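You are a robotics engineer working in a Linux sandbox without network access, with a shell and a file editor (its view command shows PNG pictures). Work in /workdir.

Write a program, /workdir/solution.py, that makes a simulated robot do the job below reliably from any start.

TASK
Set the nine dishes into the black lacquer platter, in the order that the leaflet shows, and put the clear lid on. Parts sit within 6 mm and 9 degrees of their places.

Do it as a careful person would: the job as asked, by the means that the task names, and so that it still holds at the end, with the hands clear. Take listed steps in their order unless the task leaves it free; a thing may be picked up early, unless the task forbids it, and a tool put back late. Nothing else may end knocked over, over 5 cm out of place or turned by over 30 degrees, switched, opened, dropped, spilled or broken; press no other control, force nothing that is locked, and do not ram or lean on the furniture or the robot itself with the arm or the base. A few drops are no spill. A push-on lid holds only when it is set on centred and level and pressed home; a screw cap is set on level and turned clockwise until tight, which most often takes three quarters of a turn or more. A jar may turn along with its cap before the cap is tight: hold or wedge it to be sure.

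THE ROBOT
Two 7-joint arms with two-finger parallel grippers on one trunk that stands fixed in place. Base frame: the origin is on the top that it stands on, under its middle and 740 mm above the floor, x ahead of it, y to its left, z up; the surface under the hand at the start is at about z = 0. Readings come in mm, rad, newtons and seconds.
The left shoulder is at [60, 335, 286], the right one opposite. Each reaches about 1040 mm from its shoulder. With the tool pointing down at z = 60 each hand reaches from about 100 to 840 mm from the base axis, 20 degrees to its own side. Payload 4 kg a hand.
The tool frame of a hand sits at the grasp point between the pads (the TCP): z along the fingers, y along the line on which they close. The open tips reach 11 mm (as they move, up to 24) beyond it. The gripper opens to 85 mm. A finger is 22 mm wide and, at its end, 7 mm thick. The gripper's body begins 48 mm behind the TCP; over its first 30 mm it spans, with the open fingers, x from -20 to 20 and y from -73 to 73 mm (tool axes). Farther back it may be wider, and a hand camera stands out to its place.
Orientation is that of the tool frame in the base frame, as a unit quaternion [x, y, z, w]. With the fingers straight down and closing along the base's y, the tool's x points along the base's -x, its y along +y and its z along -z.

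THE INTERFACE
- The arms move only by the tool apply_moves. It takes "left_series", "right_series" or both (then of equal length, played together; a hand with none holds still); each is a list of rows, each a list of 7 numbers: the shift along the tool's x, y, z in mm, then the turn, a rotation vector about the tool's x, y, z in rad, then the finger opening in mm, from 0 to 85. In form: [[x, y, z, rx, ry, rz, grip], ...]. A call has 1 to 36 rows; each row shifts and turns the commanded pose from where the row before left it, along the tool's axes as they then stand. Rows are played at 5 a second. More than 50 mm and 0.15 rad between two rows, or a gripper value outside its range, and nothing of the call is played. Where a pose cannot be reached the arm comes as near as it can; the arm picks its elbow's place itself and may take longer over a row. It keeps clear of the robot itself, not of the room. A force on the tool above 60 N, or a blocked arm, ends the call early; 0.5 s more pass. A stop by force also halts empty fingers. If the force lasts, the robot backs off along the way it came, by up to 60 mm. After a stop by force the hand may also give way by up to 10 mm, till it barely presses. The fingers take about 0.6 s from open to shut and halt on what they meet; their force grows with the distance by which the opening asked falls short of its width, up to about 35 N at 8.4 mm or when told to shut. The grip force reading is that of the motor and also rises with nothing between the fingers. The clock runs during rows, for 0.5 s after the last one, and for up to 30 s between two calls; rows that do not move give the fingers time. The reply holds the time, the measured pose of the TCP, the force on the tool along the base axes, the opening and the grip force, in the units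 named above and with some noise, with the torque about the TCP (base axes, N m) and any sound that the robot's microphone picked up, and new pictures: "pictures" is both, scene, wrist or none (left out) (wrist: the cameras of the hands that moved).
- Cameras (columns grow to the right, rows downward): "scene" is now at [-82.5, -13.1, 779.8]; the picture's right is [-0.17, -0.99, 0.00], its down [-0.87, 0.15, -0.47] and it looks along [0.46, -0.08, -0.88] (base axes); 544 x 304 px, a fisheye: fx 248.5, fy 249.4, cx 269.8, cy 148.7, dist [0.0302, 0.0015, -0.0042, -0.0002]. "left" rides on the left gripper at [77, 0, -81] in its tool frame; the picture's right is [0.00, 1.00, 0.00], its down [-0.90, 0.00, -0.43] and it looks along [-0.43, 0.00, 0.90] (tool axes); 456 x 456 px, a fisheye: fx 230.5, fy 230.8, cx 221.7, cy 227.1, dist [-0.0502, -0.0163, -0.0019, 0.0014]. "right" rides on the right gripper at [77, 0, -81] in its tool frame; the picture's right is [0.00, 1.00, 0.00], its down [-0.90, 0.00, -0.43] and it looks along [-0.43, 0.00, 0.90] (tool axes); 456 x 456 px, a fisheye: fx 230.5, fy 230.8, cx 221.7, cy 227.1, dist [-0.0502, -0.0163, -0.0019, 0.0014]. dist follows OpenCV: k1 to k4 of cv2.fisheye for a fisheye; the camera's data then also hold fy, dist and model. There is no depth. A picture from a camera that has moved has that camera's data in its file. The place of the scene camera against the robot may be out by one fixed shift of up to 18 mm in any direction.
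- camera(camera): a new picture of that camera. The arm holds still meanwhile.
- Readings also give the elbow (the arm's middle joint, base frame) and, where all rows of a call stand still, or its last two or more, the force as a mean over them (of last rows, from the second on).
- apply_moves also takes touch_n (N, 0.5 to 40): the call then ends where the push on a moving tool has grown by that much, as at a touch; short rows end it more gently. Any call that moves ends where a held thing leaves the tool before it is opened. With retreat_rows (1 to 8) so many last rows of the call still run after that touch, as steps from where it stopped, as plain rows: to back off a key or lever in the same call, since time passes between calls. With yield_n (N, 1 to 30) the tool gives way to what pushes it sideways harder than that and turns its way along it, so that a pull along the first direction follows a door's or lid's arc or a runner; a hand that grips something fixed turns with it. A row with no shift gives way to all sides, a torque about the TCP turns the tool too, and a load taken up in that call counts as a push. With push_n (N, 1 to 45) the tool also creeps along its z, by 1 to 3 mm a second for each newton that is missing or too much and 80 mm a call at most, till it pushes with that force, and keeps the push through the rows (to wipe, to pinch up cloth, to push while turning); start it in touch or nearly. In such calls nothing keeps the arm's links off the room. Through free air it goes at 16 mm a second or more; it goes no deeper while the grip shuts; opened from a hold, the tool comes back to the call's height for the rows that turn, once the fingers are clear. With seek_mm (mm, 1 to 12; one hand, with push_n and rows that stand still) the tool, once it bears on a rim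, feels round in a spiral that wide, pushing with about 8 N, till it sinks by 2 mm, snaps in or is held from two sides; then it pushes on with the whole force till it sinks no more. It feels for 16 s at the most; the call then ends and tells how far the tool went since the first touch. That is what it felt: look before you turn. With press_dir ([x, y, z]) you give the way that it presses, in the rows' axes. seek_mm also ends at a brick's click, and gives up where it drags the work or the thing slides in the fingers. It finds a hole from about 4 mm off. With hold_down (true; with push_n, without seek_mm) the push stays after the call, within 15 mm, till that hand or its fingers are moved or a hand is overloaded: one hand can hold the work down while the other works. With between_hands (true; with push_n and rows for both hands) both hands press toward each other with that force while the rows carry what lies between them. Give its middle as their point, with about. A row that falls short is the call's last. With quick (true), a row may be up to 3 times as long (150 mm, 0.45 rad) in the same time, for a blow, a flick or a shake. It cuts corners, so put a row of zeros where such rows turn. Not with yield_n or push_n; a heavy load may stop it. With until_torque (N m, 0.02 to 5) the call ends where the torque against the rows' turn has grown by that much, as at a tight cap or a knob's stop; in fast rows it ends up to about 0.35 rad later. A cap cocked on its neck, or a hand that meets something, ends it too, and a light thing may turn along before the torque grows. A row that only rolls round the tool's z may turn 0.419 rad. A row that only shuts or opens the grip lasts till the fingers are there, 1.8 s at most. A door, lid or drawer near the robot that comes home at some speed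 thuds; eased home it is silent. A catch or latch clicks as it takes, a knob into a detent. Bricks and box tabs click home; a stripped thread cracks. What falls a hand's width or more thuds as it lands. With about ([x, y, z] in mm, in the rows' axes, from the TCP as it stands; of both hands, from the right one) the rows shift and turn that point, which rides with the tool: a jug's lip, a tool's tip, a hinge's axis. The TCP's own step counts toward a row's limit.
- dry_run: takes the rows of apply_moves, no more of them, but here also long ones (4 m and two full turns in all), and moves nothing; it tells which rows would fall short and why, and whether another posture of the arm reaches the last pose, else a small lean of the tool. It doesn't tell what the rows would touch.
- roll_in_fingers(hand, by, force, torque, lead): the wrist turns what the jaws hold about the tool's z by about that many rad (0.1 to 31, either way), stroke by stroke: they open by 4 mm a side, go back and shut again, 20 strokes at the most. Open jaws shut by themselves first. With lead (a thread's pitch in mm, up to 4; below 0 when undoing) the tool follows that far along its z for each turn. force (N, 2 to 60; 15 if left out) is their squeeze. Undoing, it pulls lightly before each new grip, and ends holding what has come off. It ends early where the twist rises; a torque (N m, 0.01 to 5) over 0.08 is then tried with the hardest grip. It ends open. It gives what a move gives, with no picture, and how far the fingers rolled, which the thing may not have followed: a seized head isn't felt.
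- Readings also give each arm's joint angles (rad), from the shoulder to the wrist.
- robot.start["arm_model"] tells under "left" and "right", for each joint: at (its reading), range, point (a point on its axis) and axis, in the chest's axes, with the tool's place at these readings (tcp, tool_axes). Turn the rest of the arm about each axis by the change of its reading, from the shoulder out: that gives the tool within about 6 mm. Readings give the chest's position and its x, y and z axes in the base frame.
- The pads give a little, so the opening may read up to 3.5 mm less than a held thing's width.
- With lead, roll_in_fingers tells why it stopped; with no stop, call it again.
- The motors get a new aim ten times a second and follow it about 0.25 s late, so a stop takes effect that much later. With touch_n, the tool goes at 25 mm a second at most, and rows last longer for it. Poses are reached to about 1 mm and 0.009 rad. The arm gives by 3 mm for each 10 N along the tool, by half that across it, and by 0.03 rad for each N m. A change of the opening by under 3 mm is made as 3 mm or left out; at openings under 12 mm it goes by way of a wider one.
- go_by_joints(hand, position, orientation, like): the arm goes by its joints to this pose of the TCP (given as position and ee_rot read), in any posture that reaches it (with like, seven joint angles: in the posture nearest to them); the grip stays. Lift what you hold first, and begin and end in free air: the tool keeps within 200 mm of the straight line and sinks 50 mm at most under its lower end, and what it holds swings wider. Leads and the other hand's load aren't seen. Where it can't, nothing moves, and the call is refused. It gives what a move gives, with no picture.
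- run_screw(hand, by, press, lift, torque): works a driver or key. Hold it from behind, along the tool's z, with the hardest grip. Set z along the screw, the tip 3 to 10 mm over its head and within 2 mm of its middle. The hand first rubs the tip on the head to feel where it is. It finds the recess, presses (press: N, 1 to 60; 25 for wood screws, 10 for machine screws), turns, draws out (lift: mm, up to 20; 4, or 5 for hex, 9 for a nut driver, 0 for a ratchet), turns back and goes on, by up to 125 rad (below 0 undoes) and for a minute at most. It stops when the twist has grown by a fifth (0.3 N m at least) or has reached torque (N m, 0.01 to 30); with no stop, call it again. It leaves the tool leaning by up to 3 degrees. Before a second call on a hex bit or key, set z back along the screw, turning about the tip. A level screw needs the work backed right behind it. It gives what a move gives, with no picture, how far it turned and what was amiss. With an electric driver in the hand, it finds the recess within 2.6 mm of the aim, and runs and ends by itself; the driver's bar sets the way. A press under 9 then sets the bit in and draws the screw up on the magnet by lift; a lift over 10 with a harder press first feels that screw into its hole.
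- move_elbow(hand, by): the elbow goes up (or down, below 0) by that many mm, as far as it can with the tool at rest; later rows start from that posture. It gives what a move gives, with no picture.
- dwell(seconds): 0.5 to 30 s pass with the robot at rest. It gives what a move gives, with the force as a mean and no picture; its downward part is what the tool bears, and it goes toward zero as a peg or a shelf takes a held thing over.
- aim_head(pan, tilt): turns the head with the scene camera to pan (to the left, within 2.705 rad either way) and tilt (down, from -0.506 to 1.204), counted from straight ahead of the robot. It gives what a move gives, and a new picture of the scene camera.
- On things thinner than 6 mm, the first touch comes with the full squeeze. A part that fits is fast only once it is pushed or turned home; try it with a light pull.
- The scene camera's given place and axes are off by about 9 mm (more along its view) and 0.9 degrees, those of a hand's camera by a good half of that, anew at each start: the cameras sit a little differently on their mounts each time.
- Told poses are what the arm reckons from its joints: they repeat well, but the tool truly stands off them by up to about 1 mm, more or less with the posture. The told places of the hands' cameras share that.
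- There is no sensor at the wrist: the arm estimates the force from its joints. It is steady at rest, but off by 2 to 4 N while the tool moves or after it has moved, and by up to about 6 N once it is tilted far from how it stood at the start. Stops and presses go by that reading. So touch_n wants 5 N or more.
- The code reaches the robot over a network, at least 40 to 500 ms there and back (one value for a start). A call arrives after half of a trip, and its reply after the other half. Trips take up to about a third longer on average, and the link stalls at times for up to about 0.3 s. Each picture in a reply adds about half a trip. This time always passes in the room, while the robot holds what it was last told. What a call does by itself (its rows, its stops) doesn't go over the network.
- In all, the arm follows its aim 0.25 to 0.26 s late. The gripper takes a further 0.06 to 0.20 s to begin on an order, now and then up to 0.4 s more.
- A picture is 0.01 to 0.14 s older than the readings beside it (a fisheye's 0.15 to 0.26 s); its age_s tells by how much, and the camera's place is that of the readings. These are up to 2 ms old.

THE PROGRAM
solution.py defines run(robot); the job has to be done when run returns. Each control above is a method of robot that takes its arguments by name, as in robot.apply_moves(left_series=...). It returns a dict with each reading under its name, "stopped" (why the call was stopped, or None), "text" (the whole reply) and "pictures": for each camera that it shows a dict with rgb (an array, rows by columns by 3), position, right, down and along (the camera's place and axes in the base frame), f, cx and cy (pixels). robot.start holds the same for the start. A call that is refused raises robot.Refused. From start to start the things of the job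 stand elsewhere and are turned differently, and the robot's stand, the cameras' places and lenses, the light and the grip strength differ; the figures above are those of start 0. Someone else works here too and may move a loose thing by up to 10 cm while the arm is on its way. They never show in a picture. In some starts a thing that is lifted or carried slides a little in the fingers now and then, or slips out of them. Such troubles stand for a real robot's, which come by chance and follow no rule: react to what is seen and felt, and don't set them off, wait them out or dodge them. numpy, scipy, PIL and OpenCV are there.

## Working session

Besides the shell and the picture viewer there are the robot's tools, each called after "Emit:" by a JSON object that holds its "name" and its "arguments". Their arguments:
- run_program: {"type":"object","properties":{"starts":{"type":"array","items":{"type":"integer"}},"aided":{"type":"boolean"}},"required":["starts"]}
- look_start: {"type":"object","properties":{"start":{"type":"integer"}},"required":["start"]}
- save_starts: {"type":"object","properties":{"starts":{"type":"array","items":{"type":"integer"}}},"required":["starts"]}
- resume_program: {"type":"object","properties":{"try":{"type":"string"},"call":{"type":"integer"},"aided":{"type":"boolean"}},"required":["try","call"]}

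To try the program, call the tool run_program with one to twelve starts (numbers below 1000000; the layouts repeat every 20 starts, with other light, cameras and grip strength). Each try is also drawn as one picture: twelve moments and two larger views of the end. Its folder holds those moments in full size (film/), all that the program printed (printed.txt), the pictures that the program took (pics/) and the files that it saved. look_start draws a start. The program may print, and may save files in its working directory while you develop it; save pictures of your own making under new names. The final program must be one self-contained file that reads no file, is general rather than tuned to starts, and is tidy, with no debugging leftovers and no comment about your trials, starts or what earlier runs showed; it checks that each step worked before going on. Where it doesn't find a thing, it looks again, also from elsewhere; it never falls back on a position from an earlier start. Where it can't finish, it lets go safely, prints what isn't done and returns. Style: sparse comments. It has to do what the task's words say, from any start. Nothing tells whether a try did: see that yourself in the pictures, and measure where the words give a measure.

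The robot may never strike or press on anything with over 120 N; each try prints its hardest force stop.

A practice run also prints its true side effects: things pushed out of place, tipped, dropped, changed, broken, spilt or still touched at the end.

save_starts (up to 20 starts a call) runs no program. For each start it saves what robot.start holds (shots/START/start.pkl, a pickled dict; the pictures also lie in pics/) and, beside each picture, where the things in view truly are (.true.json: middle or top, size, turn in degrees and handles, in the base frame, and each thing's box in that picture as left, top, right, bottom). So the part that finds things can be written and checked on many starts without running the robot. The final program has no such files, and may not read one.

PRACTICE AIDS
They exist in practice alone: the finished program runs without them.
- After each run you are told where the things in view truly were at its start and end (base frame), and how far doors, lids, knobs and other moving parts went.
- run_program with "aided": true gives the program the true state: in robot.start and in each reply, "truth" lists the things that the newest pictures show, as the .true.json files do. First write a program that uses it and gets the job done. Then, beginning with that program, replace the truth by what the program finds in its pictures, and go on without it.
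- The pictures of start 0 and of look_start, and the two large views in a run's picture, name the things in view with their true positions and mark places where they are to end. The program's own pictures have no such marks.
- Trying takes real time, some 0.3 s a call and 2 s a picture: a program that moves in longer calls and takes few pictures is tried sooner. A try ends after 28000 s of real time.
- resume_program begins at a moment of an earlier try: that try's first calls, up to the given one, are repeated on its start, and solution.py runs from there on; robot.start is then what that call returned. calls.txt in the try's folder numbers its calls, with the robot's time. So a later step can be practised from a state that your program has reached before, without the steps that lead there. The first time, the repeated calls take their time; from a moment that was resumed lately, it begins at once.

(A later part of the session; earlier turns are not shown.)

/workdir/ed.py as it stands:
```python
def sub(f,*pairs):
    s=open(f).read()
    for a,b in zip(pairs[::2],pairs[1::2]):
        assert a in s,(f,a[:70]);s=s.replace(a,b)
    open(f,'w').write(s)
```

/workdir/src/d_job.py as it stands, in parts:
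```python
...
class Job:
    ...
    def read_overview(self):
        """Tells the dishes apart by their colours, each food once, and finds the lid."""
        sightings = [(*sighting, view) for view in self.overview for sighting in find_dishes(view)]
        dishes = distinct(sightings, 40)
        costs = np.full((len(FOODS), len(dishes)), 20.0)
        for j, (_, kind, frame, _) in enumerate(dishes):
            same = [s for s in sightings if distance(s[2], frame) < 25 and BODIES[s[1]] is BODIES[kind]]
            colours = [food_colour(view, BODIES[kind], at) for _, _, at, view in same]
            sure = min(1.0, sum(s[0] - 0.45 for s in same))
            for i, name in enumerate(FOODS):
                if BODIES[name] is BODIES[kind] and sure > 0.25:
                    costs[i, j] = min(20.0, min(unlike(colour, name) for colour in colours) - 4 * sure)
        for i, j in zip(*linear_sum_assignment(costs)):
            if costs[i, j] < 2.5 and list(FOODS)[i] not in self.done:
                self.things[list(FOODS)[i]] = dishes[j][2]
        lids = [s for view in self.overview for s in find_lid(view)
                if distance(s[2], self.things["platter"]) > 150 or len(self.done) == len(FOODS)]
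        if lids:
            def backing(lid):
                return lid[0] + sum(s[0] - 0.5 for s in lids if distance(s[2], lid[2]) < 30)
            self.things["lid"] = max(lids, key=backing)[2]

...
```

```bash
cd /workdir && sed -n 330,600p src/d_job.py; cat dev_hook.py; cat build.sh
```

```text
    def free_spots(self, name):
        """Clear places on the table, among the things on it, from which an upright hand can go on."""
        body, goal = BODIES[name], self.place_of(name)
        takers = [arm for arm in self.arms if arm.slack(tool_down(apply(goal, UP * 60), 0)) > -30]
        radius = np.linalg.norm(body.corners(0), axis=1).max()
        disc = np.vstack([octagon(share * radius, 0).corners(0) for share in (0.3, 0.7, 1.1)])
        table = cv2.convexHull(np.float32(self.on_table))
        spots = []
        for x in range(140, 520, 20):
            for y in range(-600, 601, 20):
                spot = flat(x, y, 0)
                room = clearance(apply(spot, octagon(radius, 0).corners(10)), self.obstacles(name))
                if (room < 15 or cv2.pointPolygonTest(table, (x, y), False) < 0
                        or not any(arm.slack(tool_down((x, y, 60), 0)) > 25 for arm in takers)):
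                    continue
                patches = [view.colours(apply(spot, disc[None])) for view in self.overview]
                rough = min([np.ptp(np.log(rgb[..., 1] + 10)) for rgb, seen in patches if seen.all()] + [1.0])
                way = distance(spot, self.things[name]) + 0.5 * distance(spot, goal)
                spots.append((10 * max(0, rough - 0.12) + 0.06 * max(0, 60 - room) + 0.004 * way, name, spot))
        return [(spot, -cost) for cost, _, spot in distinct([(-cost, name, spot) for cost, _, spot in spots], 50)]

    def resting_places(self, name):
        """Poses on free spots, turned much as the thing is to end, each with a cost."""
        yaw = yaw_of(self.place_of(name))
        return [(spot @ flat(0, 0, 0, yaw + turn), cost + abs(turn))
                for spot, cost in self.free_spots(name)[:10] for turn in (0, 1, -1)]

    def choose(self, name):
        """A plan that the arm can carry out: to the thing's place, or else to a spot on the way."""
        for direct in (True, False):
            for plan in self.plans(name, direct)[:30]:
                if direct and plan.cost > 22:
                    break
                arm, taking, leaving = plan.arm, self.things[name] @ plan.grasp, plan.target @ plan.grasp
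                self.use(arm)
                if any(arm.can_follow(arm.route(taking, 120, ahead) + arm.route(leaving, 120, ahead, taking))
                       for ahead in DETOURS):
                    return plan, direct
        raise Trouble(f"no hand can take the {name}")

    # ------------------------------------------------------------ handling

    def creep(self, arm, path, speed=5.0, force=9):
        """Moves until something is felt; tells whether the way was free."""
        free = arm.follow(path, speed, touch_n=force)
        if self.carried and arm.width < self.hold.width - 8:
            raise Trouble(f"the {self.carried} slipped out")
        return free

    def pick(self, name, plan):
        arm, body, hold = plan.arm, BODIES[name], plan.hold
        arm.grip = float(hold.opening)
        view = self.look(arm, self.things[name] @ pose(UP * 36) @ plan.grasp)
        others = self.obstacles(name, opaque=True)
        frame, _ = fit_tilt(body, self.things[name], [*self.close_views, view], others)
        frame, support = fit(body, frame, [view], SETTLED, (5, 3, 2, 2), others)
        if support < 0.5:
            raise Trouble(f"the {name} has moved")
        self.things[name] = frame
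        if not self.creep(arm, [frame @ pose(UP * 28) @ plan.grasp, frame @ plan.grasp]):
            arm.follow([shifted(arm.aim, 36 * frame[:3, 2])])
            raise Trouble(f"the fingers met something beside the {name}")
        arm.set_grip(hold.width - 10)
        if not hold.width - 5 < arm.width < hold.width + 2.5:
            self.let_go(arm, min(85, hold.opening + 6), frame[:3, 2])
            raise Trouble(f"the fingers missed the {name}")
        self.carried, self.held, self.hold = name, inv(plan.grasp), hold
        arm.follow([shifted(arm.aim, 14 * frame[:3, 2])], 7)

    def let_go(self, arm, opening, up=UP):
        if self.carried:
            self.things[self.carried] = arm.now @ self.held
        self.carried = None
        arm.set_grip(opening)
        arm.follow([arm.within_reach(shifted(arm.aim, 40 * up))], 14)

    def check_hold(self, view):
        """Measures how the carried thing sits in the fingers."""
        body = BODIES[self.carried]
        fingers, view.blockers = view.blockers, view.blockers if body is LID else view.blockers[:1]
        guesses = [self.held @ pose((0, 0, -sunk)) for sunk in (0, 5)]
        frame, support = max((fit(body, view.tool @ guess, [view], IN_HAND, (14, 10, 6, 4, 3, 2))
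                              for guess in guesses), key=lambda f: f[1])
        view.blockers = fingers
        if support < 0.4:
            raise Trouble(f"the {self.carried} sits badly in the fingers")
        self.held = inv(view.tool) @ frame
        if body is not LID:
            view.blockers.append((body, frame))

    def bring(self, frame):
        """The tool pose that has the carried thing at `frame`."""
        return frame @ inv(self.held)

    def hover(self, arm, name, turn, offset):
        """Holds the thing over its place until a picture shows both to be lined up."""
        for _ in range(4):
            before = self.place_of(name) @ turn
            view = self.look(arm, arm.within_reach(self.bring(before @ pose(offset))))
            self.check_hold(view)
            if not self.check_platter(view):
                self.find_platter_again(arm)
            elif distance(before, self.place_of(name)) < 8:
                tool = self.bring(self.place_of(name) @ turn)
                if self.room(tool, self.hold, name) < -2 or not arm.can_follow([tool]):
                    raise Trouble(f"the {name} can't be set in as it is held")
                return
        raise Trouble("the platter could not be made out")

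    def height_over(self, arm, target):
        return (inv(target) @ arm.now @ self.held)[2, 3]

    def set_wedge(self, arm, name):
        """Down a little outside its place, in between its neighbours, and out to the platter's wall."""
        side = -1.5 if len(self.done) < 7 else 0.0
        self.hover(arm, name, np.eye(4), (4, side, 46))
        target = self.place_of(name)

        def via(*stops):
            return [self.bring(target @ pose(stop)) for stop in stops]

        rim = LIP - FLOOR + 3
        arm.follow(via((4, side, 40)), 15)
        if not self.creep(arm, via((4, side, rim)), 3):
            raise Trouble(f"the {name} met a neighbour")
        for inward in (1.2, 2.2, 3.2):
            self.creep(arm, via((-inward, 0, rim)), 2)
            if self.creep(arm, via((-inward, 0, 3)), 2) or self.height_over(arm, target) < 5:
                break
            arm.follow(via((-inward, 0, rim)), 5)
        else:
            raise Trouble(f"the {name} does not go in")
        self.creep(arm, via((0.8, 0, 2.5)), 1)
        self.creep(arm, via((0.5, 0, -5)), 1, 6)
        self.let_go(arm, 64)

    def set_centred(self, arm, name, turn):
        """Lowers the pancake dish or the lid, trying a little to each side where it catches."""
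        high = 46 if name == "pancake" else 50
        self.hover(arm, name, turn, (0, 0, high))
        target = self.place_of(name) @ turn
        start = 38 if name == "pancake" else 11
        arm.follow([self.bring(target @ pose(UP * (high - 4)))], 15)
        for shift in [0 * UP] + [size * heading(k * PI / 2 + size) for size in (1.7, 3) for k in range(4)]:
            self.creep(arm, [self.bring(target @ pose(shift + UP * start))], 3)
            self.creep(arm, [self.bring(target @ pose(shift + UP * 3))], 2)
            if self.height_over(arm, target) < 4:
                self.creep(arm, [self.bring(target @ pose(shift - UP * 6))], 1, 6)
            if self.height_over(arm, target) < 2.5:
                break
            arm.follow([shifted(arm.aim, UP * 5)], 5)
        else:
            raise Trouble(f"the {name} does not go in")
        if name == "lid":
            arm.follow([], rest=8, push_n=20, press_dir=list(-arm.now[2, :3]))
        self.let_go(arm, self.hold.opening)

    def set_down(self, arm, spot):
        """Leaves the carried thing on the table or a board."""
        view = self.look(arm, arm.within_reach(self.bring(shifted(spot, UP * 70))))
        try:
            self.check_hold(view)
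        except Trouble as trouble:
            print("Setting down by feel:", trouble)
        if not self.creep(arm, [self.bring(shifted(spot, UP * z)) for z in (65, 16)]):
            raise Trouble("the spot is taken")
        self.creep(arm, [self.bring(shifted(spot, UP * -8))], 1.5, 6)
        self.let_go(arm, self.hold.opening)

    def empty_hand(self):
        """After a trouble: sets down what is still held, or notes where it was lost."""
        arm, name = self.active, self.carried
        tried = []
        while self.carried:
            if arm.width < self.hold.width - 8:
                lost = arm.now @ self.held
                self.let_go(arm, self.hold.opening)
                self.things[name] = flat(*lost[:2, 3], 4, yaw_of(lost))
                return
            self.things[name] = arm.now @ self.held
            spots = [(self.strain(arm, self.bring(spot), self.hold, name) + cost, spot)
                     for spot, cost in self.resting_places(name)
                     if all(distance(spot, other) > 40 for other in tried)]
            cost, spot = min(spots, key=lambda s: s[0], default=(np.inf, None))
            if cost == np.inf or len(tried) > 3:
                self.creep(arm, [shifted(arm.aim, -UP * (self.things[name][2, 3] + 8))], 3, 7)
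                self.let_go(arm, self.hold.opening)
                return
            tried.append(spot)
            try:
                self.set_down(arm, spot)
            except Trouble as trouble:
                print("Trying another spot:", trouble)

    def confirm(self, arm, name):
        """Looks whether the thing stands in its place."""
        body = BODIES[name]
        view = self.look_at(arm, apply(self.things[name], UP * body.high), 190, 30)
        self.check_platter(view)
        frame = self.measure(name, [view], [self.place_of(name)], 0.6)
        if frame is not None:
            self.things[name] = frame
        return frame is not None and self.in_place(name)

    def deliver(self, name):
        for _ in range(12):
            try:
                self.locate(name)
                if self.in_place(name):
                    break
                plan, direct = self.choose(name)
                turn = inv(self.place_of(name)) @ plan.target
                self.failed.append((plan.arm, self.things[name] @ plan.grasp))
                self.pick(name, plan)
                if not direct:
                    self.set_down(plan.arm, plan.target)
                    continue
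                if BODIES[name] is WEDGE:
                    self.set_wedge(plan.arm, name)
                else:
                    self.set_centred(plan.arm, name, turn)
                if self.confirm(plan.arm, name):
                    break
            except Trouble as trouble:
                print("Trying again:", trouble)
                self.empty_hand()
        else:
            raise Trouble(f"the {name} could not be set in its place")
        self.done.append(name)

    def strays(self):
        """The dishes that a look at the filled platter does not show in their places."""
        arm = self.arm_for(self.things["platter"])
        for _ in range(3):
            view = self.look_at(arm, apply(self.things["platter"], UP * 40), 220, 20)
            if self.check_platter(view):
                return [name for name in FOODS if not may_hold(view, self.things[name], name)]
            self.find_platter_again(arm)
        raise Trouble("the platter could not be made out")

    def work(self):
        self.prepare()
        self.on_table += list(apply(self.things["platter"], PLATTER.corners(0))[:, :2])
        self.on_table += [frame[:2, 3] + (-40, y) for _, frame in self.leaflet for y in (-200, 200)]
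        for name in FOODS:
            self.deliver(name)
        for name in self.strays():
            self.done.remove(name)
            self.deliver(name)
        self.deliver("lid")


def run(robot):
    job = Job(robot)
    try:
        job.work()
    except (Trouble, robot.Refused) as trouble:
        print("Stopped:", trouble)
    missing = [name for name in [*FOODS, "lid"] if name not in job.done]
    print("Not done: " + ", ".join(missing) if missing else "The platter is filled and its lid is on.")
    with suppress(Trouble, robot.Refused):
        job.empty_hand()
        job.park(job.active)

import pickle as _pk, time as _tm, traceback as _tb, functools as _ft
np.set_printoptions(precision=1,suppress=True,linewidth=200)
_LOG=[];_OUT=open('debug.txt','w');_S={'tag':'','job':None,'clock':0,'truth':{}}
_print=print
def _log(*a):
    _print(f"{_S['clock']:6.1f}",*a,file=_OUT,flush=True)
def print(*a): _log('PRINT',*a);_print(*a)
def _tn(n): return {'lacquer platter':'platter','platter lid':'lid'}.get(n,n.replace(' dish',''))
def _p(f): return f"{f[:3,3].round(1)} yaw {np.degrees(yaw_of(f)):.1f} tilt {np.degrees(tilt_of(f)):.1f}"
def _err(n,f):
    t=_S['truth'].get(n)
    if not t: return ''
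    b=BODIES[n];h=69 if b is LID else b.high
    return f" ERR {apply(f,[0,0,h/2])-t['centre']} {np.degrees(wrap(yaw_of(f)-np.radians(t['yaw']+90*(b is WEDGE)),2*PI if b is WEDGE else EIGHTH)):.1f} tilt {t['tilt']}"
class _R:
    def __init__(s,r): s.r=r;s.start=r.start;s.Refused=r.Refused;s.n=0
    def __getattr__(s,k):
        def f(**kw):
            r=getattr(s.r,k)(**kw);s.n+=1
            _S['clock']=r.get('clock',_S['clock'])
            for t in r.get('truth',[]) or []: _S['truth'][_tn(t['name'])]=t
            if k=='apply_moves':
                sd='left' if 'left_series' in kw else 'right';o={a:b for a,b in kw.items() if 'series' not in a}
                extra=[l for l in r['text'].split('\n') if l and not l.startswith(('left','right','clock','chest','head'))]
                if o or r['stopped'] or extra: _log('   #',s.n,sd,len(kw[sd+'_series']),o,r[sd+'_position'],'F',r[sd+'_contact_force'],'w',r[sd+'_grip_width'],r[sd+'_grip_force'],(r['stopped'] or '')[:150].replace('the force on the tool changed by as much as was asked','TOUCH').split('; the comm')[0],str(extra)[:200] if extra and not r['stopped'] else '')
            if k=='dry_run' and 'fall short' in r['text']: _log('   dry',kw.keys(),r['text'][r['text'].find('(row'):][:90].replace('\n',' '))
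            if k=='camera':
                sd=kw['camera'];a=[a for a in _S['job'].arms if a.side==sd][0];j=_S['job']
                _LOG.append((_S['tag'],sd,{**{q:v for q,v in a.reply.items() if q not in('text','pictures')},'pictures':r['pictures'],'truth':r.get('truth',[]),'mount':a.mount,'things':dict(j.things),'held':j.held,'carried':j.carried,'done':list(j.done)}))
                _log('   pic',len(_LOG)-1,'#',s.n,sd,_S['tag'],a.joints)
            return r
        return f
def _wrap(name,after=None):
    f=getattr(Job,name)
    def g(self,*a,**k):
        old=_S['tag'];_S['tag']=name+' '+' '.join(x for x in a if isinstance(x,str));t=_tm.process_time()
        try: r=f(self,*a,**k)
        finally: _S['tag']=old
        if after: _log(name,after(self,r,*a),f'({_tm.process_time()-t:.1f}s)')
        return r
    setattr(Job,name,g)
_wrap('take_overview',lambda j,r:_p(j.things['platter'])+str([f[:2,3] for b,f in j.leaflet]))
_wrap('read_overview',lambda j,r:''.join('\n          '+n+' '+_p(f)+_err(n,f) for n,f in j.things.items()))
_wrap('calibrate',lambda j,r,a:f"{a.side} {a.mount[:3,3]} {turn_of(a.mount)*1000} "+_err('platter',j.things['platter']))
_wrap('locate',lambda j,r,n:n+' '+_p(j.things[n])+_err(n,j.things[n]))
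_wrap('choose',lambda j,r,n:f"{n} {r[0].arm.side} direct={r[1]} w{r[0].hold.width} cost {r[0].cost:.1f} lean {tilt_of(r[0].grasp):.2f} take {r[0].arm.polar(j.things[n]@r[0].grasp).round(2).tolist()} leave {r[0].arm.polar(r[0].target@r[0].grasp).round(2).tolist()}")
_wrap('pick',lambda j,r,n,p:f"{n} w {p.arm.width} "+_p(j.things[n])+_err(n,j.things[n]))
_wrap('hover',lambda j,r,a,n,*_:'platter '+_p(j.things['platter'])+_err('platter',j.things['platter']))
_wrap('strays',lambda j,r:r);_wrap('set_wedge');_wrap('set_centred');_wrap('set_down');_wrap('find_platter_again',lambda j,r,a:_p(j.things['platter']))
_wrap('confirm',lambda j,r,a,n:f"{n} {r} off "+_p(inv(j.place_of(n))@j.things[n])+_err(n,j.things[n]))
_ch=Job.check_hold
def _ch2(j,v):
    h=j.held;_ch(j,v);d=inv(h)@j.held;_log('  hold change',apply(d,UP*BODIES[j.carried].high)-UP*BODIES[j.carried].high,np.degrees(turn_of(d)),_err(j.carried,v.tool@j.held))
Job.check_hold=_ch2
_lg=Job.let_go
def _lg2(j,a,*r):
    if j.carried and 'platter' in j.things: _log('  let go at',_p(inv(j.place_of(j.carried))@a.now@j.held))
    _lg(j,a,*r)
Job.let_go=_lg2
_fit=fit
def fit(body,frame,views,freedom,*a,**k):
    r=_fit(body,frame,views,freedom,*a,**k)
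    if freedom in(SETTLED,IN_HAND,LEVEL,FREE,UPRIGHT) and not(freedom is FREE and len(views)==1): _log('     fit',{SETTLED:'settled',IN_HAND:'hand',LEVEL:'level',FREE:'free',UPRIGHT:'upright'}[freedom],round(r[1],2),(r[0]-frame)[:3,3],round(np.degrees(tilt_of(r[0])),1))
    return r
_pl=Arm.play
def _pl2(a,rows,**k):
    t=a.aim
    for row in rows: t=t@pose(row[:3],row[3:6])
    ok=_pl(a,rows,**k)
    if not ok and not a.reply['stopped']: _log('SHORT',a.side,len(rows),np.round(apart(t,a.now),3).tolist(),a.polar(t).round(2).tolist(),a.joints,[l for l in a.reply['text'].split('\n') if 'short' in l or 'allow' in l])
    return ok
Arm.play=_pl2
_ji=Job.__init__
def _ji2(j,r): _ji(j,r);_S['job']=j
Job.__init__=_ji2
_run=run
def run(robot):
    try: _run(_R(robot))
    except Exception: print(_tb.format_exc())
    _pk.dump(_LOG,open('log.pkl','wb'));_print('clock',_S['clock'],'pics',len(_LOG))
cd /workdir; cat src/a_base.py src/b_vision.py src/c_arm.py src/d_job.py > final.py; if [ "$1" = final ]; then cp final.py solution.py; else cat final.py dev_hook.py > solution.py; fi; python -m py_compile solution.py
```

```bash
cd /workdir && cat ed.py && python - <<'E'
from ed import sub
sub('src/d_job.py','and sure > 0.25:','and sure > 0.17:')
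E
sh build.sh
```

```text
def sub(f,*pairs):
    s=open(f).read()
    for a,b in zip(pairs[::2],pairs[1::2]):
        assert a in s,(f,a[:70]);s=s.replace(a,b)
    open(f,'w').write(s)
```

Emit:
{"name": "run_program", "arguments": {"starts": [1,2,6,7,9,11,12,13], "aided": true}}

```text
start 1: the program ran to its end; ended at 691 s after 379 calls; force stops 0; side effects: none; picture: runs/014_start1/film.png
truly, at the start (base frame, mm): lacquer platter middle [278.0, 56.0, 12.0], turned 89.0 degrees; carrot dish middle [222.0, 204.0, 22.0], turned -13.0 degrees; cucumber dish middle [255.0, -308.0, 25.0], turned -93.0 degrees; egg white dish middle [202.0, 430.0, 23.0], turned 26.0 degrees; beef dish middle [469.0, 254.0, 25.0], turned -174.0 degrees; pickled radish dish middle [265.0, -122.0, 25.0], turned -93.0 degrees; egg yolk dish middle [282.0, 332.0, 25.0], turned -45.0 degrees; mushroom dish middle [490.0, 468.0, 25.0], turned 105.0 degrees; red cabbage dish middle [358.0, 481.0, 25.0], turned -113.0 degrees; pancake dish middle [108.0, -156.0, 24.0], turned -128.0 degrees; platter lid middle [411.0, -223.0, 43.0], turned -93.0 degrees; first platter board middle [360.0, 355.0, 4.0], turned -90.0 degrees; platter leaflet middle [635.0, 60.0, 133.0], turned -90.0 degrees; second platter board middle [368.0, -221.0, 4.0], turned -93.0 degrees
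truly, at the end (base frame, mm): lacquer platter middle [279.0, 56.0, 12.0], turned 89.0 degrees; carrot dish middle [338.0, 54.0, 25.0], turned -91.0 degrees; cucumber dish middle [320.0, 14.0, 25.0], turned -136.0 degrees; egg white dish middle [279.0, -2.0, 25.0], turned 180.0 degrees; beef dish middle [238.0, 14.0, 25.0], turned 135.0 degrees; pickled radish dish middle [220.0, 58.0, 25.0], turned 88.0 degrees; egg yolk dish middle [239.0, 99.0, 25.0], turned 44.0 degrees; mushroom dish middle [281.0, 115.0, 25.0], turned -2.0 degrees; red cabbage dish middle [322.0, 96.0, 25.0], turned -46.0 degrees; pancake dish middle [280.0, 56.0, 32.0], turned -93.0 degrees; platter lid middle [279.0, 55.0, 52.0], turned -91.0 degrees; first platter board middle [360.0, 355.0, 4.0], turned -90.0 degrees
The platter is filled and its lid is on.
clock 690.7 pics 71

start 2: the program ran to its end; ended at 837 s after 421 calls; force stops 0; side effects: none; picture: runs/014_start2/film.png
truly, at the start (base frame, mm): lacquer platter middle [262.0, -46.0, 12.0], turned -21.0 degrees; carrot dish middle [335.0, 266.0, 25.0], turned -69.0 degrees; cucumber dish middle [250.0, -443.0, 25.0], turned -106.0 degrees; egg white dish middle [209.0, 317.0, 25.0], turned 9.0 degrees; beef dish middle [446.0, 173.0, 25.0], turned 179.0 degrees; pickled radish dish middle [181.0, -218.0, 17.0], turned 1.0 degrees; egg yolk dish middle [238.0, 147.0, 25.0], turned 32.0 degrees; mushroom dish middle [458.0, 266.0, 25.0], turned -98.0 degrees; red cabbage dish middle [334.0, 392.0, 25.0], turned 35.0 degrees; pancake dish middle [242.0, -344.0, 32.0], turned -92.0 degrees; platter lid middle [408.0, -339.0, 43.0], turned 84.0 degrees; platter leaflet middle [633.0, -10.0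, 133.0], turned -90.0 degrees; first platter board middle [344.0, 268.0, 4.0], turned -83.0 degrees; second platter board middle [350.0, -347.0, 4.0], turned -92.0 degrees
truly, at the end (base frame, mm): lacquer platter middle [262.0, -48.0, 12.0], turned -21.0 degrees; carrot dish middle [316.0, -70.0, 25.0], turned -111.0 degrees; cucumber dish middle [286.0, -102.0, 25.0], turned -156.0 degrees; egg white dish middle [242.0, -103.0, 25.0], turned 160.0 degrees; beef dish middle [210.0, -73.0, 25.0], turned 115.0 degrees; pickled radish dish middle [207.0, -29.0, 25.0], turned 71.0 degrees; egg yolk dish middle [239.0, 6.0, 25.0], turned 24.0 degrees; mushroom dish middle [284.0, 6.0, 25.0], turned -21.0 degrees; red cabbage dish middle [316.0, -25.0, 25.0], turned -66.0 degrees; pancake dish middle [262.0, -48.0, 32.0], turned -112.0 degrees; platter lid middle [261.0, -47.0, 52.0], turned 159.0 degrees; second platter board middle [350.0, -347.0, 4.0], turned -92.0 degrees
Trying again: the fingers missed the pancake
Trying again: the fingers missed the pancake
The platter is filled and its lid is on.
clock 836.9 pics 75

start 6: the program ran to its end; ended at 664 s after 391 calls; force stops 0; side effects: none; picture: runs/014_start6/film.png
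truly, at the start (base frame, mm): lacquer platter middle [330.0, -242.0, 12.0], turned -88.0 degrees; carrot dish middle [392.0, -71.0, 25.0], turned 178.0 degrees; cucumber dish middle [238.0, -655.0, 25.0], turned 176.0 degrees; egg white dish middle [266.0, -57.0, 25.0], turned -90.0 degrees; beef dish middle [469.0, 20.0, 25.0], turned 47.0 degrees; pickled radish dish middle [257.0, -466.0, 25.0], turned -10.0 degrees; egg yolk dish middle [124.0, -13.0, 17.0], turned -19.0 degrees; mushroom dish middle [410.0, 201.0, 22.0], turned -120.0 degrees; red cabbage dish middle [371.0, 72.0, 25.0], turned -59.0 degrees; pancake dish middle [144.0, -454.0, 24.0], turned 133.0 degrees; platter lid middle [422.0, -502.0, 43.0], turned -90.0 degrees; second platter board middle [360.0, -535.0, 4.0], turned -90.0 degrees; platter leaflet middle [635.0, -240.0, 133.0], turned -90.0 degrees; first platter board middle [360.0, 55.0, 4.0], turned -90.0 degrees
truly, at the end (base frame, mm): lacquer platter middle [331.0, -242.0, 12.0], turned -88.0 degrees; carrot dish middle [390.0, -241.0, 25.0], turned -88.0 degrees; cucumber dish middle [375.0, -282.0, 25.0], turned -133.0 degrees; egg white dish middle [334.0, -301.0, 25.0], turned -178.0 degrees; beef dish middle [292.0, -286.0, 25.0], turned 137.0 degrees; pickled radish dish middle [273.0, -244.0, 25.0], turned 92.0 degrees; egg yolk dish middle [290.0, -201.0, 25.0], turned 47.0 degrees; mushroom dish middle [331.0, -184.0, 25.0], turned 1.0 degrees; red cabbage dish middle [372.0, -200.0, 25.0], turned -43.0 degrees; pancake dish middle [332.0, -243.0, 32.0], turned -139.0 degrees; platter lid middle [332.0, -242.0, 52.0], turned -43.0 degrees; second platter board middle [360.0, -535.0, 4.0], turned -90.0 degrees
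The platter is filled and its lid is on.
clock 663.6 pics 73

start 7: the program ran to its end; ended at 887 s after 418 calls; force stops 0; side effects: none; picture: runs/014_start7/film.png
truly, at the start (base frame, mm): lacquer platter middle [282.0, -51.0, 12.0], turned -176.0 degrees; carrot dish middle [362.0, 213.0, 25.0], turned -87.0 degrees; cucumber dish middle [232.0, -421.0, 25.0], turned -101.0 degrees; egg white dish middle [114.0, 232.0, 17.0], turned 0.0 degrees; beef dish middle [459.0, 167.0, 25.0], turned 41.0 degrees; pickled radish dish middle [230.0, -215.0, 24.0], turned 68.0 degrees; egg yolk dish middle [195.0, 334.0, 21.0], turned -14.0 degrees; mushroom dish middle [439.0, 357.0, 25.0], turned -54.0 degrees; red cabbage dish middle [355.0, 333.0, 25.0], turned -87.0 degrees; pancake dish middle [250.0, -330.0, 32.0], turned -101.0 degrees; platter lid middle [398.0, -360.0, 43.0], turned -101.0 degrees; platter leaflet middle [635.0, -40.0, 133.0], turned -90.0 degrees; first platter board middle [359.0, 273.0, 4.0], turned -87.0 degrees; second platter board middle [356.0, -351.0, 4.0], turned -101.0 degrees
truly, at the end (base frame, mm): lacquer platter middle [283.0, -54.0, 12.0], turned -176.0 degrees; carrot dish middle [341.0, -51.0, 25.0], turned -86.0 degrees; cucumber dish middle [328.0, -92.0, 25.0], turned -131.0 degrees; egg white dish middle [288.0, -112.0, 25.0], turned -176.0 degrees; beef dish middle [246.0, -99.0, 25.0], turned 140.0 degrees; pickled radish dish middle [225.0, -59.0, 25.0], turned 95.0 degrees; egg yolk dish middle [240.0, -14.0, 25.0], turned 49.0 degrees; mushroom dish middle [280.0, 5.0, 25.0], turned 4.0 degrees; red cabbage dish middle [322.0, -10.0, 25.0], turned -41.0 degrees; pancake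 dish middle [283.0, -54.0, 32.0], turned -131.0 degrees; platter lid middle [283.0, -53.0, 52.0], turned -41.0 degrees; second platter board middle [356.0, -351.0, 4.0], turned -101.0 degrees
Trying again: the right hand has no way there
Trying again: the right hand has no way there
The platter is filled and its lid is on.
clock 886.9 pics 73

start 9: the program ran to its end; ended at 859 s after 478 calls; force stops 0; side effects: none; picture: runs/014_start9/film.png
truly, at the start (base frame, mm): lacquer platter middle [261.0, 74.0, 12.0], turned 81.0 degrees; carrot dish middle [347.0, 386.0, 25.0], turned 179.0 degrees; cucumber dish middle [225.0, -394.0, 21.0], turned -40.0 degrees; egg white dish middle [265.0, 475.0, 25.0], turned -164.0 degrees; beef dish middle [464.0, 249.0, 25.0], turned 119.0 degrees; pickled radish dish middle [246.0, -125.0, 25.0], turned -149.0 degrees; egg yolk dish middle [284.0, 279.0, 25.0], turned -73.0 degrees; mushroom dish middle [505.0, 495.0, 25.0], turned -146.0 degrees; red cabbage dish middle [451.0, 379.0, 25.0], turned -92.0 degrees; pancake dish middle [112.0, -130.0, 24.0], turned -72.0 degrees; platter lid middle [436.0, -320.0, 41.0], turned -14.0 degrees; platter leaflet middle [628.0, 79.0, 133.0], turned -89.0 degrees; first platter board middle [357.0, 363.0, 4.0], turned -90.0 degrees; second platter board middle [358.0, -232.0, 4.0], turned -90.0 degrees
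truly, at the end (base frame, mm): lacquer platter middle [261.0, 74.0, 12.0], turned 81.0 degrees; carrot dish middle [320.0, 64.0, 25.0], turned -99.0 degrees; cucumber dish middle [297.0, 27.0, 25.0], turned -144.0 degrees; egg white dish middle [254.0, 16.0, 25.0], turned 172.0 degrees; beef dish middle [215.0, 38.0, 25.0], turned 127.0 degrees; pickled radish dish middle [203.0, 82.0, 25.0], turned 82.0 degrees; egg yolk dish middle [226.0, 120.0, 25.0], turned 37.0 degrees; mushroom dish middle [269.0, 132.0, 25.0], turned -8.0 degrees; red cabbage dish middle [309.0, 108.0, 25.0], turned -54.0 degrees; pancake dish middle [263.0, 73.0, 32.0], turned 36.0 degrees; platter lid middle [262.0, 75.0, 52.0], turned 81.0 degrees; first platter board middle [357.0, 363.0, 4.0], turned -90.0 degrees
Trying again: the pickled radish has moved
Trying again: the fingers missed the pancake
Trying again: the fingers missed the pancake
Trying again: the fingers missed the pancake
Trying again: the fingers missed the pancake
Trying again: the fingers missed the pancake
Trying again: the fingers missed the pancake
Trying again: the fingers missed the pancake
The platter is filled and its lid is on.
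clock 858.6 pics 93

start 11: the program ran to its end; ended at 898 s after 514 calls; force stops 0; side effects: none; picture: runs/014_start11/film.png
truly, at the start (base frame, mm): lacquer platter middle [308.0, -159.0, 12.0], turned -177.0 degrees; carrot dish middle [364.0, 52.0, 25.0], turned 167.0 degrees; cucumber dish middle [273.0, -552.0, 25.0], turned 87.0 degrees; egg white dish middle [120.0, 73.0, 17.0], turned 11.0 degrees; beef dish middle [470.0, 90.0, 25.0], turned -134.0 degrees; pickled radish dish middle [215.0, -324.0, 25.0], turned -61.0 degrees; egg yolk dish middle [114.0, 222.0, 17.0], turned -158.0 degrees; mushroom dish middle [484.0, 277.0, 25.0], turned 113.0 degrees; red cabbage dish middle [388.0, 307.0, 22.0], turned 161.0 degrees; pancake dish middle [255.0, -435.0, 32.0], turned 35.0 degrees; platter lid middle [416.0, -474.0, 43.0], turned -173.0 degrees; first platter board middle [360.0, 155.0, 4.0], turned -90.0 degrees; second platter board middle [346.0, -449.0, 4.0], turned -85.0 degrees; platter leaflet middle [635.0, -140.0, 133.0], turned -90.0 degrees
truly, at the end (base frame, mm): lacquer platter middle [310.0, -160.0, 12.0], turned -177.0 degrees; carrot dish middle [369.0, -157.0, 25.0], turned -87.0 degrees; cucumber dish middle [354.0, -199.0, 25.0], turned -132.0 degrees; egg white dish middle [313.0, -219.0, 25.0], turned -176.0 degrees; beef dish middle [271.0, -205.0, 25.0], turned 139.0 degrees; pickled radish dish middle [251.0, -165.0, 25.0], turned 94.0 degrees; egg yolk dish middle [265.0, -122.0, 25.0], turned 49.0 degrees; mushroom dish middle [305.0, -102.0, 25.0], turned 4.0 degrees; red cabbage dish middle [350.0, -117.0, 25.0], turned -42.0 degrees; pancake dish middle [311.0, -159.0,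 32.0], turned 94.0 degrees; platter lid middle [310.0, -160.0, 52.0], turned -87.0 degrees; second platter board middle [346.0, -449.0, 4.0], turned -85.0 degrees
Trying again: the left hand did not get through (stopped in row 5 (left hand): the held thing left the tool; the commanded pose is now the measured one)
The platter is filled and its lid is on.
clock 897.4 pics 78

start 12: the program ran to its end; ended at 702 s after 391 calls; force stops 0; side effects: none; picture: runs/014_start12/film.png
truly, at the start (base frame, mm): lacquer platter middle [285.0, -16.0, 12.0], turned 76.0 degrees; carrot dish middle [385.0, 240.0, 25.0], turned -83.0 degrees; cucumber dish middle [246.0, -459.0, 25.0], turned 29.0 degrees; egg white dish middle [228.0, 350.0, 24.0], turned 88.0 degrees; beef dish middle [478.0, 187.0, 25.0], turned 54.0 degrees; pickled radish dish middle [246.0, -243.0, 25.0], turned -101.0 degrees; egg yolk dish middle [235.0, 203.0, 25.0], turned -111.0 degrees; mushroom dish middle [489.0, 376.0, 25.0], turned 154.0 degrees; red cabbage dish middle [366.0, 386.0, 25.0], turned 108.0 degrees; pancake dish middle [258.0, -334.0, 32.0], turned -90.0 degrees; platter lid middle [409.0, -333.0, 43.0], turned -90.0 degrees; platter leaflet middle [635.0, -40.0, 133.0], turned -90.0 degrees; second platter board middle [366.0, -333.0, 4.0], turned -90.0 degrees; first platter board middle [374.0, 267.0, 4.0], turned -93.0 degrees
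truly, at the end (base frame, mm): lacquer platter middle [285.0, -17.0, 12.0], turned 76.0 degrees; carrot dish middle [342.0, -33.0, 25.0], turned -104.0 degrees; cucumber dish middle [316.0, -68.0, 25.0], turned -149.0 degrees; egg white dish middle [271.0, -74.0, 25.0], turned 165.0 degrees; beef dish middle [234.0, -47.0, 25.0], turned 121.0 degrees; pickled radish dish middle [228.0, -3.0, 25.0], turned 76.0 degrees; egg yolk dish middle [254.0, 33.0, 25.0], turned 31.0 degrees; mushroom dish middle [298.0, 40.0, 25.0], turned -14.0 degrees; red cabbage dish middle [336.0, 12.0, 25.0], turned -60.0 degrees; pancake dish middle [287.0, -17.0, 32.0], turned -104.0 degrees; platter lid middle [285.0, -16.0, 52.0], turned -14.0 degrees
The platter is filled and its lid is on.
clock 701.9 pics 69

start 13: the program ran to its end; ended at 588 s after 358 calls; force stops 0; side effects: none; picture: runs/014_start13/film.png
truly, at the start (base frame, mm): lacquer platter middle [332.0, 2.0, 12.0], turned -88.0 degrees; carrot dish middle [325.0, 454.0, 22.0], turned -164.0 degrees; cucumber dish middle [264.0, -345.0, 25.0], turned -91.0 degrees; egg white dish middle [253.0, 331.0, 25.0], turned 147.0 degrees; beef dish middle [488.0, 212.0, 25.0], turned 106.0 degrees; pickled radish dish middle [187.0, -193.0, 17.0], turned 95.0 degrees; egg yolk dish middle [278.0, 174.0, 25.0], turned -96.0 degrees; mushroom dish middle [361.0, 158.0, 23.0], turned 100.0 degrees; red cabbage dish middle [493.0, 324.0, 25.0], turned -126.0 degrees; pancake dish middle [266.0, -252.0, 32.0], turned -91.0 degrees; platter lid middle [417.0, -255.0, 43.0], turned -91.0 degrees; second platter board middle [374.0, -254.0, 4.0], turned -91.0 degrees; first platter board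 middle [360.0, 305.0, 4.0], turned -90.0 degrees; platter leaflet middle [638.0, 8.0, 133.0], turned -90.0 degrees
truly, at the end (base frame, mm): lacquer platter middle [333.0, 1.0, 12.0], turned -87.0 degrees; carrot dish middle [392.0, 3.0, 25.0], turned -88.0 degrees; cucumber dish middle [377.0, -39.0, 25.0], turned -132.0 degrees; egg white dish middle [337.0, -58.0, 25.0], turned -177.0 degrees; beef dish middle [296.0, -43.0, 25.0], turned 139.0 degrees; pickled radish dish middle [275.0, -4.0, 25.0], turned 94.0 degrees; egg yolk dish middle [289.0, 40.0, 25.0], turned 48.0 degrees; mushroom dish middle [329.0, 59.0, 25.0], turned 3.0 degrees; red cabbage dish middle [374.0, 43.0, 25.0], turned -43.0 degrees; pancake dish middle [334.0, 0.0, 32.0], turned -134.0 degrees; platter lid middle [333.0, 0.0, 52.0], turned -87.0 degrees
The platter is filled and its lid is on.
clock 587.9 pics 69
```

```bash
cd /workdir; grep -v -E "^ *[0-9.]+ +(dry|fit)" runs/014_start2/debug.txt | grep -A45 "locate pancake" | head -60 | cut -c1-200
```

```text
 613.3    pic 58 # 316 right locate pancake [-1.382, 1.066, -2.079, 2.436, 0.883, 1.478, 0.36]
 619.0    pic 59 # 319 right locate pancake [-1.126, 0.782, -1.71, 2.478, 0.937, 1.051, -0.499]
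 619.0 locate pancake [ 241.9 -343.7    9.9] yaw 27.1 tilt 0.0 ERR [-0.1  0.3  1.9] -15.9 tilt 0 (1.7s)
 626.4 choose pancake left direct=True w58 cost 6.4 lean 0.00 take [699.8, -1.31, 66.39, 0.21, 0.0, -0.0] leave [430.2, -1.08, 65.02, -0.86, -0.0, -0.0] (1.1s)
 638.4    pic 60 # 326 left pick pancake [1.288, 1.162, -0.077, 0.552, 0.072, 1.429, -0.23]
 641.3    # 327 left 8 {'touch_n': 9} [242.0, -343.6, 65.2] F [-0.6, 0.9, -1.0] w 68.0 0.1  
 645.8 PRINT Trying again: the fingers missed the pancake
 666.9    pic 61 # 337 right locate pancake [-1.368, 1.058, -2.084, 2.417, 0.866, 1.487, 0.38]
 672.8    pic 62 # 340 right locate pancake [-1.145, 0.759, -1.709, 2.478, 0.922, 1.028, -0.475]
 672.8 locate pancake [ 242.2 -343.9    9.8] yaw 24.1 tilt 0.0 ERR [0.2 0.1 1.8] -18.9 tilt 0 (1.8s)
 680.2 choose pancake left direct=True w58 cost 6.5 lean 0.00 take [700.0, -1.31, 66.33, 0.94, 0.0, -0.0] leave [430.2, -1.08, 65.02, -0.86, -0.0, -0.0] (1.2s)
 692.8    pic 63 # 347 left pick pancake [1.314, 1.171, 0.066, 0.517, -0.061, 1.457, -0.923]
 695.7    # 348 left 8 {'touch_n': 9} [244.2, -342.9, 66.1] F [-0.1, 0.6, 0.9] w 68.0 0.0  
 700.2 PRINT Trying again: the fingers missed the pancake
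 718.8    pic 64 # 357 right locate pancake [-1.693, 0.075, -1.894, 2.41, 0.098, 0.764, -1.932]
 724.5    pic 65 # 360 right locate pancake [-2.353, -0.206, -2.019, 2.477, -0.328, 0.6, -0.26]
 724.5 locate pancake [ 242.8 -342.7    8.7] yaw 36.7 tilt 0.0 ERR [-0.2  0.3  0.7] -6.3 tilt 0 (1.7s)
 733.2 choose pancake left direct=True w58 cost 6.3 lean 0.00 take [699.07, -1.31, 65.23, -0.41, -0.0, -0.0] leave [430.2, -1.08, 65.02, -0.86, -0.0, -0.0] (1.1s)
 745.5    pic 66 # 369 left pick pancake [1.258, 1.162, -0.194, 0.559, 0.18, 1.426, 0.356]
 748.4    # 370 left 8 {'touch_n': 9} [243.0, -342.3, 65.6] F [-0.3, 0.1, 1.1] w 68.4 0.1  
 751.2 pick pancake w 60.0 [ 242.8 -342.5    9. ] yaw 36.8 tilt 0.0 ERR [ -0.2   0.5 -13. ] -6.2 tilt 0 (0.4s)
 755.7    pic 67 # 375 left hover pancake [0.88, 0.552, -0.279, 1.843, 0.202, 0.778, 0.667]
 755.7   hold change [ 0.9 -0.  -1.7] [ 0.5 -1.1  0. ]  ERR [ 0.4  1.5 -0.1] -5.7 tilt 0
 755.7 hover platter [262.  -47.7  -0. ] yaw -20.9 tilt 0.0 ERR [-0.   0.3 -0. ] 0.1 tilt 0 (0.1s)
 758.4    # 378 left 2 {'touch_n': 9} [260.8, -48.0, 105.1] F [-0.2, 0.8, -1.5] w 60.0 40.9  
 762.7    # 379 left 18 {'touch_n': 9} [261.3, -47.9, 69.9] F [2.2, -0.1, 0.5] w 60.0 40.9  
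 765.0    # 380 left 10 {'touch_n': 6} [260.9, -47.8, 66.4] F [-0.3, 0.0, -0.8] w 58.3 36.5 stopped in row 8 (left hand): TOUCH 
 765.0   let go at [-0.4  0.2 -0.3] yaw 45.1 tilt 0.2
 770.5    pic 68 # 385 left confirm pancake [0.757, 0.403, -0.312, 1.88, 0.155, 0.881, 0.738]
 770.5 confirm pancake True off [ 0.3  0.4 -0.3] yaw 0.1 tilt 0.7 ERR [0.2 0.9 0.2] 1.3 tilt 0 (0.1s)
 773.0    pic 69 # 388 left strays  [0.726, 0.365, -0.319, 1.883, 0.141, 0.911, 0.771]
 773.0 strays [] (0.1s)
 789.2    pic 70 # 394 right locate lid [-1.159, 0.485, -1.52, 2.079, 0.546, 1.101, -0.646]
 793.7    pic 71 # 397 right locate lid [-0.831, 0.665, -1.196, 2.021, 0.754, 0.991, -0.775]
 793.7 locate lid [ 407.7 -339.1    8.3] yaw 38.9 tilt 0.0 ERR [-0.3 -0.1 -0.2] -0.1 tilt 0 (1.9s)
 793.7 choose lid right direct=True w26 cost 0.7 lean 0.00 take [347.81, -0.02, 84.63, -0.09, -0.0, -0.0] leave [349.02, 0.95, 94.3, 0.26, 0.0, 0.0] (1.5s)
 798.5    pic 72 # 401 right pick lid [-0.798, 0.667, -1.127, 2.075, 0.784, 0.911, -0.881]
 801.5    # 402 right 8 {'touch_n': 9} [407.8, -339.5, 84.7] F [-1.0, -1.2, 2.2] w 44.1 0.0  
 804.5 pick lid w 26.0 [ 407.2 -339.3    8.3] yaw 38.7 tilt 0.0 ERR [ -0.8   0.7 -14.2] -0.3 tilt 0 (0.3s)
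 810.2    pic 73 # 407 right hover lid [0.093, 0.759, -1.349, 2.047, 0.866, 1.089, -0.654]
 810.2   hold change [-1.1  0.4 -0.3] [ 0.2 -0.5  0.3]  ERR [-0.4 -1.1  0.1] 0.6 tilt 0
 810.2 hover platter [261.  -48.6  -0. ] yaw -20.9 tilt 0.0 ERR [-1.  -0.6 -0. ] 0.1 tilt 0 (0.1s)
 815.0    # 410 right 12 {'touch_n': 9} [260.6, -47.9, 104.7] F [-0.9, 0.1, -1.5] w 26.0 35.7  
 816.5    # 411 right 4 {'touch_n': 9} [260.7, -47.8, 97.2] F [-0.9, -1.3, -1.2] w 26.0 35.4  
 818.7    # 412 right 9 {'touch_n': 6} [260.6, -47.6, 93.5] F [-1.6, -1.3, -0.9] w 26.0 34.9 stopped in row 7 (right hand): TOUCH 
 821.0    # 413 right 8 {'push_n': 20, 'press_dir': [np.float64(0.002260330008181514), np.float64(-0.0033004818703535376), np.float64(0.9999919988318297)]} [260.6, -47.4, 93.4] F [-3.0, -4.0, 16.2] w 
 821.0   let go at [-0.4  0.1 -1.2] yaw 135.0 tilt 0.3
 826.7    pic 74 # 418 right confirm lid [-0.098, 0.693, -1.517, 2.129, 0.794, 1.126, -0.466]
 826.7 confirm lid True off [-1.  -1.2 -1.4] yaw -0.0 tilt 0.5 ERR [ 0.  -0.4 -0.9] -0.1 tilt 0 (0.1s)
 826.7 PRINT The platter is filled and its lid is on.
```

```bash
cd /workdir && grep -v -E "^ *[0-9.]+ +(dry|fit|pic)" runs/014_start9/debug.txt | grep -A60 "locate pancake" | head -60 | cut -c1-200
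```

```text
 596.1 locate pancake [ 112.3 -129.8    1.4] yaw 6.1 tilt 0.0 ERR [0.3 0.2 1.4] -11.9 tilt 0 (1.6s)
 596.1 choose pancake left direct=True w58 cost 2.2 lean 0.00 take [464.75, -1.46, 57.88, -0.01, -0.0, 0.0] leave [327.4, -0.91, 65.02, 0.76, 0.0, 0.0] (1.8s)
 604.7    # 328 left 8 {'touch_n': 9} [112.0, -130.0, 57.3] F [1.1, -1.7, 0.3] w 68.0 0.0  
 609.4 PRINT Trying again: the fingers missed the pancake
 617.8 locate pancake [ 112.5 -129.7    1.6] yaw 4.1 tilt 0.0 ERR [0.5 0.3 1.6] -12.9 tilt 0 (1.6s)
 617.8 choose pancake left direct=True w58 cost 2.3 lean 0.00 take [464.63, -1.46, 58.11, 0.74, 0.0, 0.0] leave [327.4, -0.91, 65.02, 0.76, 0.0, 0.0] (1.7s)
 627.5    # 342 left 8 {'touch_n': 9} [113.0, -129.4, 57.5] F [0.1, 0.0, -0.1] w 68.8 0.0  
 631.7 PRINT Trying again: the fingers missed the pancake
 641.1 locate pancake [ 113.5 -129.1    1.8] yaw 1.9 tilt 0.0 ERR [ 0.5 -0.1  1.8] -15.1 tilt 0 (1.5s)
 641.1 choose pancake left direct=True w58 cost 2.6 lean 0.00 take [464.18, -1.46, 58.29, -0.87, -0.0, -0.0] leave [327.4, -0.91, 65.02, 0.76, 0.0, 0.0] (1.8s)
 650.6    # 356 left 8 {'touch_n': 9} [112.6, -128.5, 56.9] F [0.5, 0.3, 0.2] w 68.0 0.0  
 655.0 PRINT Trying again: the fingers missed the pancake
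 662.9 locate pancake [ 112.3 -128.4    1.5] yaw -0.9 tilt 0.0 ERR [0.3 0.6 1.5] -17.9 tilt 0 (1.6s)
 662.9 choose pancake left direct=True w58 cost 4.3 lean 0.00 take [463.39, -1.46, 57.98, 1.44, 0.0, -0.0] leave [327.4, -0.91, 65.02, 0.76, 0.0, 0.0] (1.9s)
 677.3    # 371 left 8 {'touch_n': 9} [113.5, -128.2, 57.0] F [1.0, -1.5, 0.3] w 68.0 0.1  
 681.6 PRINT Trying again: the fingers missed the pancake
 689.8 locate pancake [ 113.  -128.1    1.3] yaw -4.1 tilt 0.0 ERR [ 1.  -0.1  1.3] -21.1 tilt 0 (1.5s)
 689.8 choose pancake left direct=True w58 cost 4.1 lean 0.00 take [463.11, -1.46, 57.83, -1.76, 0.0, -0.0] leave [327.4, -0.91, 65.02, 0.76, 0.0, 0.0] (1.8s)
 700.6    # 385 left 8 {'touch_n': 9} [112.4, -128.0, 56.6] F [-0.2, 0.7, -1.5] w 68.4 0.1  
 704.8 PRINT Trying again: the fingers missed the pancake
 711.9 locate pancake [ 112.5 -127.1    1.8] yaw -7.3 tilt 0.0 ERR [-0.5  0.9  1.8] 20.7 tilt 0 (1.6s)
 711.9 choose pancake left direct=True w58 cost 2.2 lean 0.00 take [462.11, -1.46, 58.35, -0.24, 0.0, 0.0] leave [327.4, -0.91, 65.02, 0.76, 0.0, 0.0] (1.7s)
 722.5    # 399 left 8 {'touch_n': 9} [112.4, -127.7, 56.5] F [-0.8, 0.8, 0.5] w 68.8 0.1  
 727.1 PRINT Trying again: the fingers missed the pancake
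 735.9 locate pancake [ 112.6 -127.6    1.9] yaw -10.7 tilt 0.0 ERR [0.6 0.4 1.9] 17.3 tilt 0 (1.5s)
 735.9 choose pancake left direct=True w58 cost 2.3 lean 0.00 take [462.64, -1.46, 58.4, 0.49, 0.0, 0.0] leave [327.4, -0.91, 65.02, 0.76, 0.0, 0.0] (1.8s)
 747.9    # 413 left 8 {'touch_n': 9} [112.9, -127.8, 57.7] F [-0.8, -0.7, 0.3] w 68.4 0.0  
 752.3 PRINT Trying again: the fingers missed the pancake
 760.5 locate pancake [ 113.3 -127.2    0.1] yaw 17.2 tilt 0.0 ERR [0.3 0.8 0.1] 0.2 tilt 0 (1.7s)
 760.5 choose pancake left direct=True w58 cost 2.3 lean 0.00 take [462.24, -1.46, 56.61, -0.6, 0.0, 0.0] leave [327.4, -0.91, 65.02, 0.76, 0.0, 0.0] (1.9s)
 768.2    # 427 left 8 {'touch_n': 9} [113.0, -126.9, 56.3] F [1.5, -0.7, -0.3] w 68.0 0.0  
 778.0   hold change [-0.5 -0.4 -0.2] [ 0.6 -1.1 -0. ]  ERR [-0.9  0.6 -0.8] 0.4 tilt 0
 778.0 hover platter [261.9  73.3  -0. ] yaw -8.6 tilt 0.0 ERR [ 0.9 -0.7 -0. ] 0.4 tilt 0 (0.1s)
 780.7    # 435 left 2 {'touch_n': 9} [261.4, 73.2, 102.8] F [1.9, -2.6, -0.7] w 58.4 26.1  
 784.9    # 436 left 18 {'touch_n': 9} [261.2, 73.4, 68.5] F [-0.3, -1.2, -1.0] w 58.4 26.1  
 787.3    # 437 left 10 {'touch_n': 6} [261.6, 73.0, 64.7] F [-0.4, -1.0, 0.0] w 58.4 26.1 stopped in row 8 (left hand): TOUCH 
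 787.3   let go at [ 0.3 -0.6 -0.5] yaw 135.0 tilt 0.3
 792.6 confirm pancake True off [ 2.1 -1.   0.3] yaw -0.0 tilt 0.3 ERR [ 0.7 -0.2  0.8] 0.3 tilt 0 (0.1s)
 795.0 strays [] (0.1s)
 815.3 locate lid [ 434.2 -318.1    6. ] yaw 31.0 tilt 4.4 ERR [-0.2 -0.2 -0.6] -0.0 tilt 4 (1.8s)
 815.3 choose lid right direct=True w26 cost 0.8 lean 0.00 take [392.17, -0.02, 82.04, -0.22, 0.05, 0.06] leave [453.35, 1.11, 94.3, 0.31, 0.0, -0.0] (1.4s)
 823.0    # 459 right 8 {'touch_n': 9} [436.9, -322.1, 81.7] F [0.0, 1.2, 1.3] w 44.0 0.0  
 831.7   hold change [ 0.4 -0.3  0.7] [0.3 0.  0.1]  ERR [-0.7 -0.7 -0.6] 0.1 tilt 0
 831.7 hover platter [260.8  73.9  -0. ] yaw -9.0 tilt 0.0 ERR [-0.2 -0.1 -0. ] -0.0 tilt 0 (0.1s)
 836.3    # 467 right 12 {'touch_n': 9} [261.3, 73.9, 105.0] F [1.5, 0.4, -0.8] w 26.0 24.9  
 837.9    # 468 right 5 {'touch_n': 9} [261.0, 73.4, 96.6] F [0.8, 0.6, -1.3] w 26.0 24.6  
 840.5    # 469 right 9 {'touch_n': 6} [261.2, 73.4, 92.5] F [-0.3, 0.0, -1.1] w 26.0 24.5 stopped in row 9 (right hand): TOUCH 
 842.8    # 470 right 8 {'push_n': 20, 'press_dir': [np.float64(-0.000222266052464443), np.float64(-0.0028213771884950467), np.float64(0.999995995206262)]} [261.4, 73.8, 92.2] F [-2.7, -5.1, 16.9] w 2
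 842.8   let go at [ 0.6  0.6 -1.4] yaw 135.2 tilt 0.0
 848.3 confirm lid True off [-0.4 -0.9 -2. ] yaw -0.2 tilt 0.4 ERR [-0.3 -0.8 -1.5] -0.0 tilt 0 (0.1s)
 848.3 PRINT The platter is filled and its lid is on.
```

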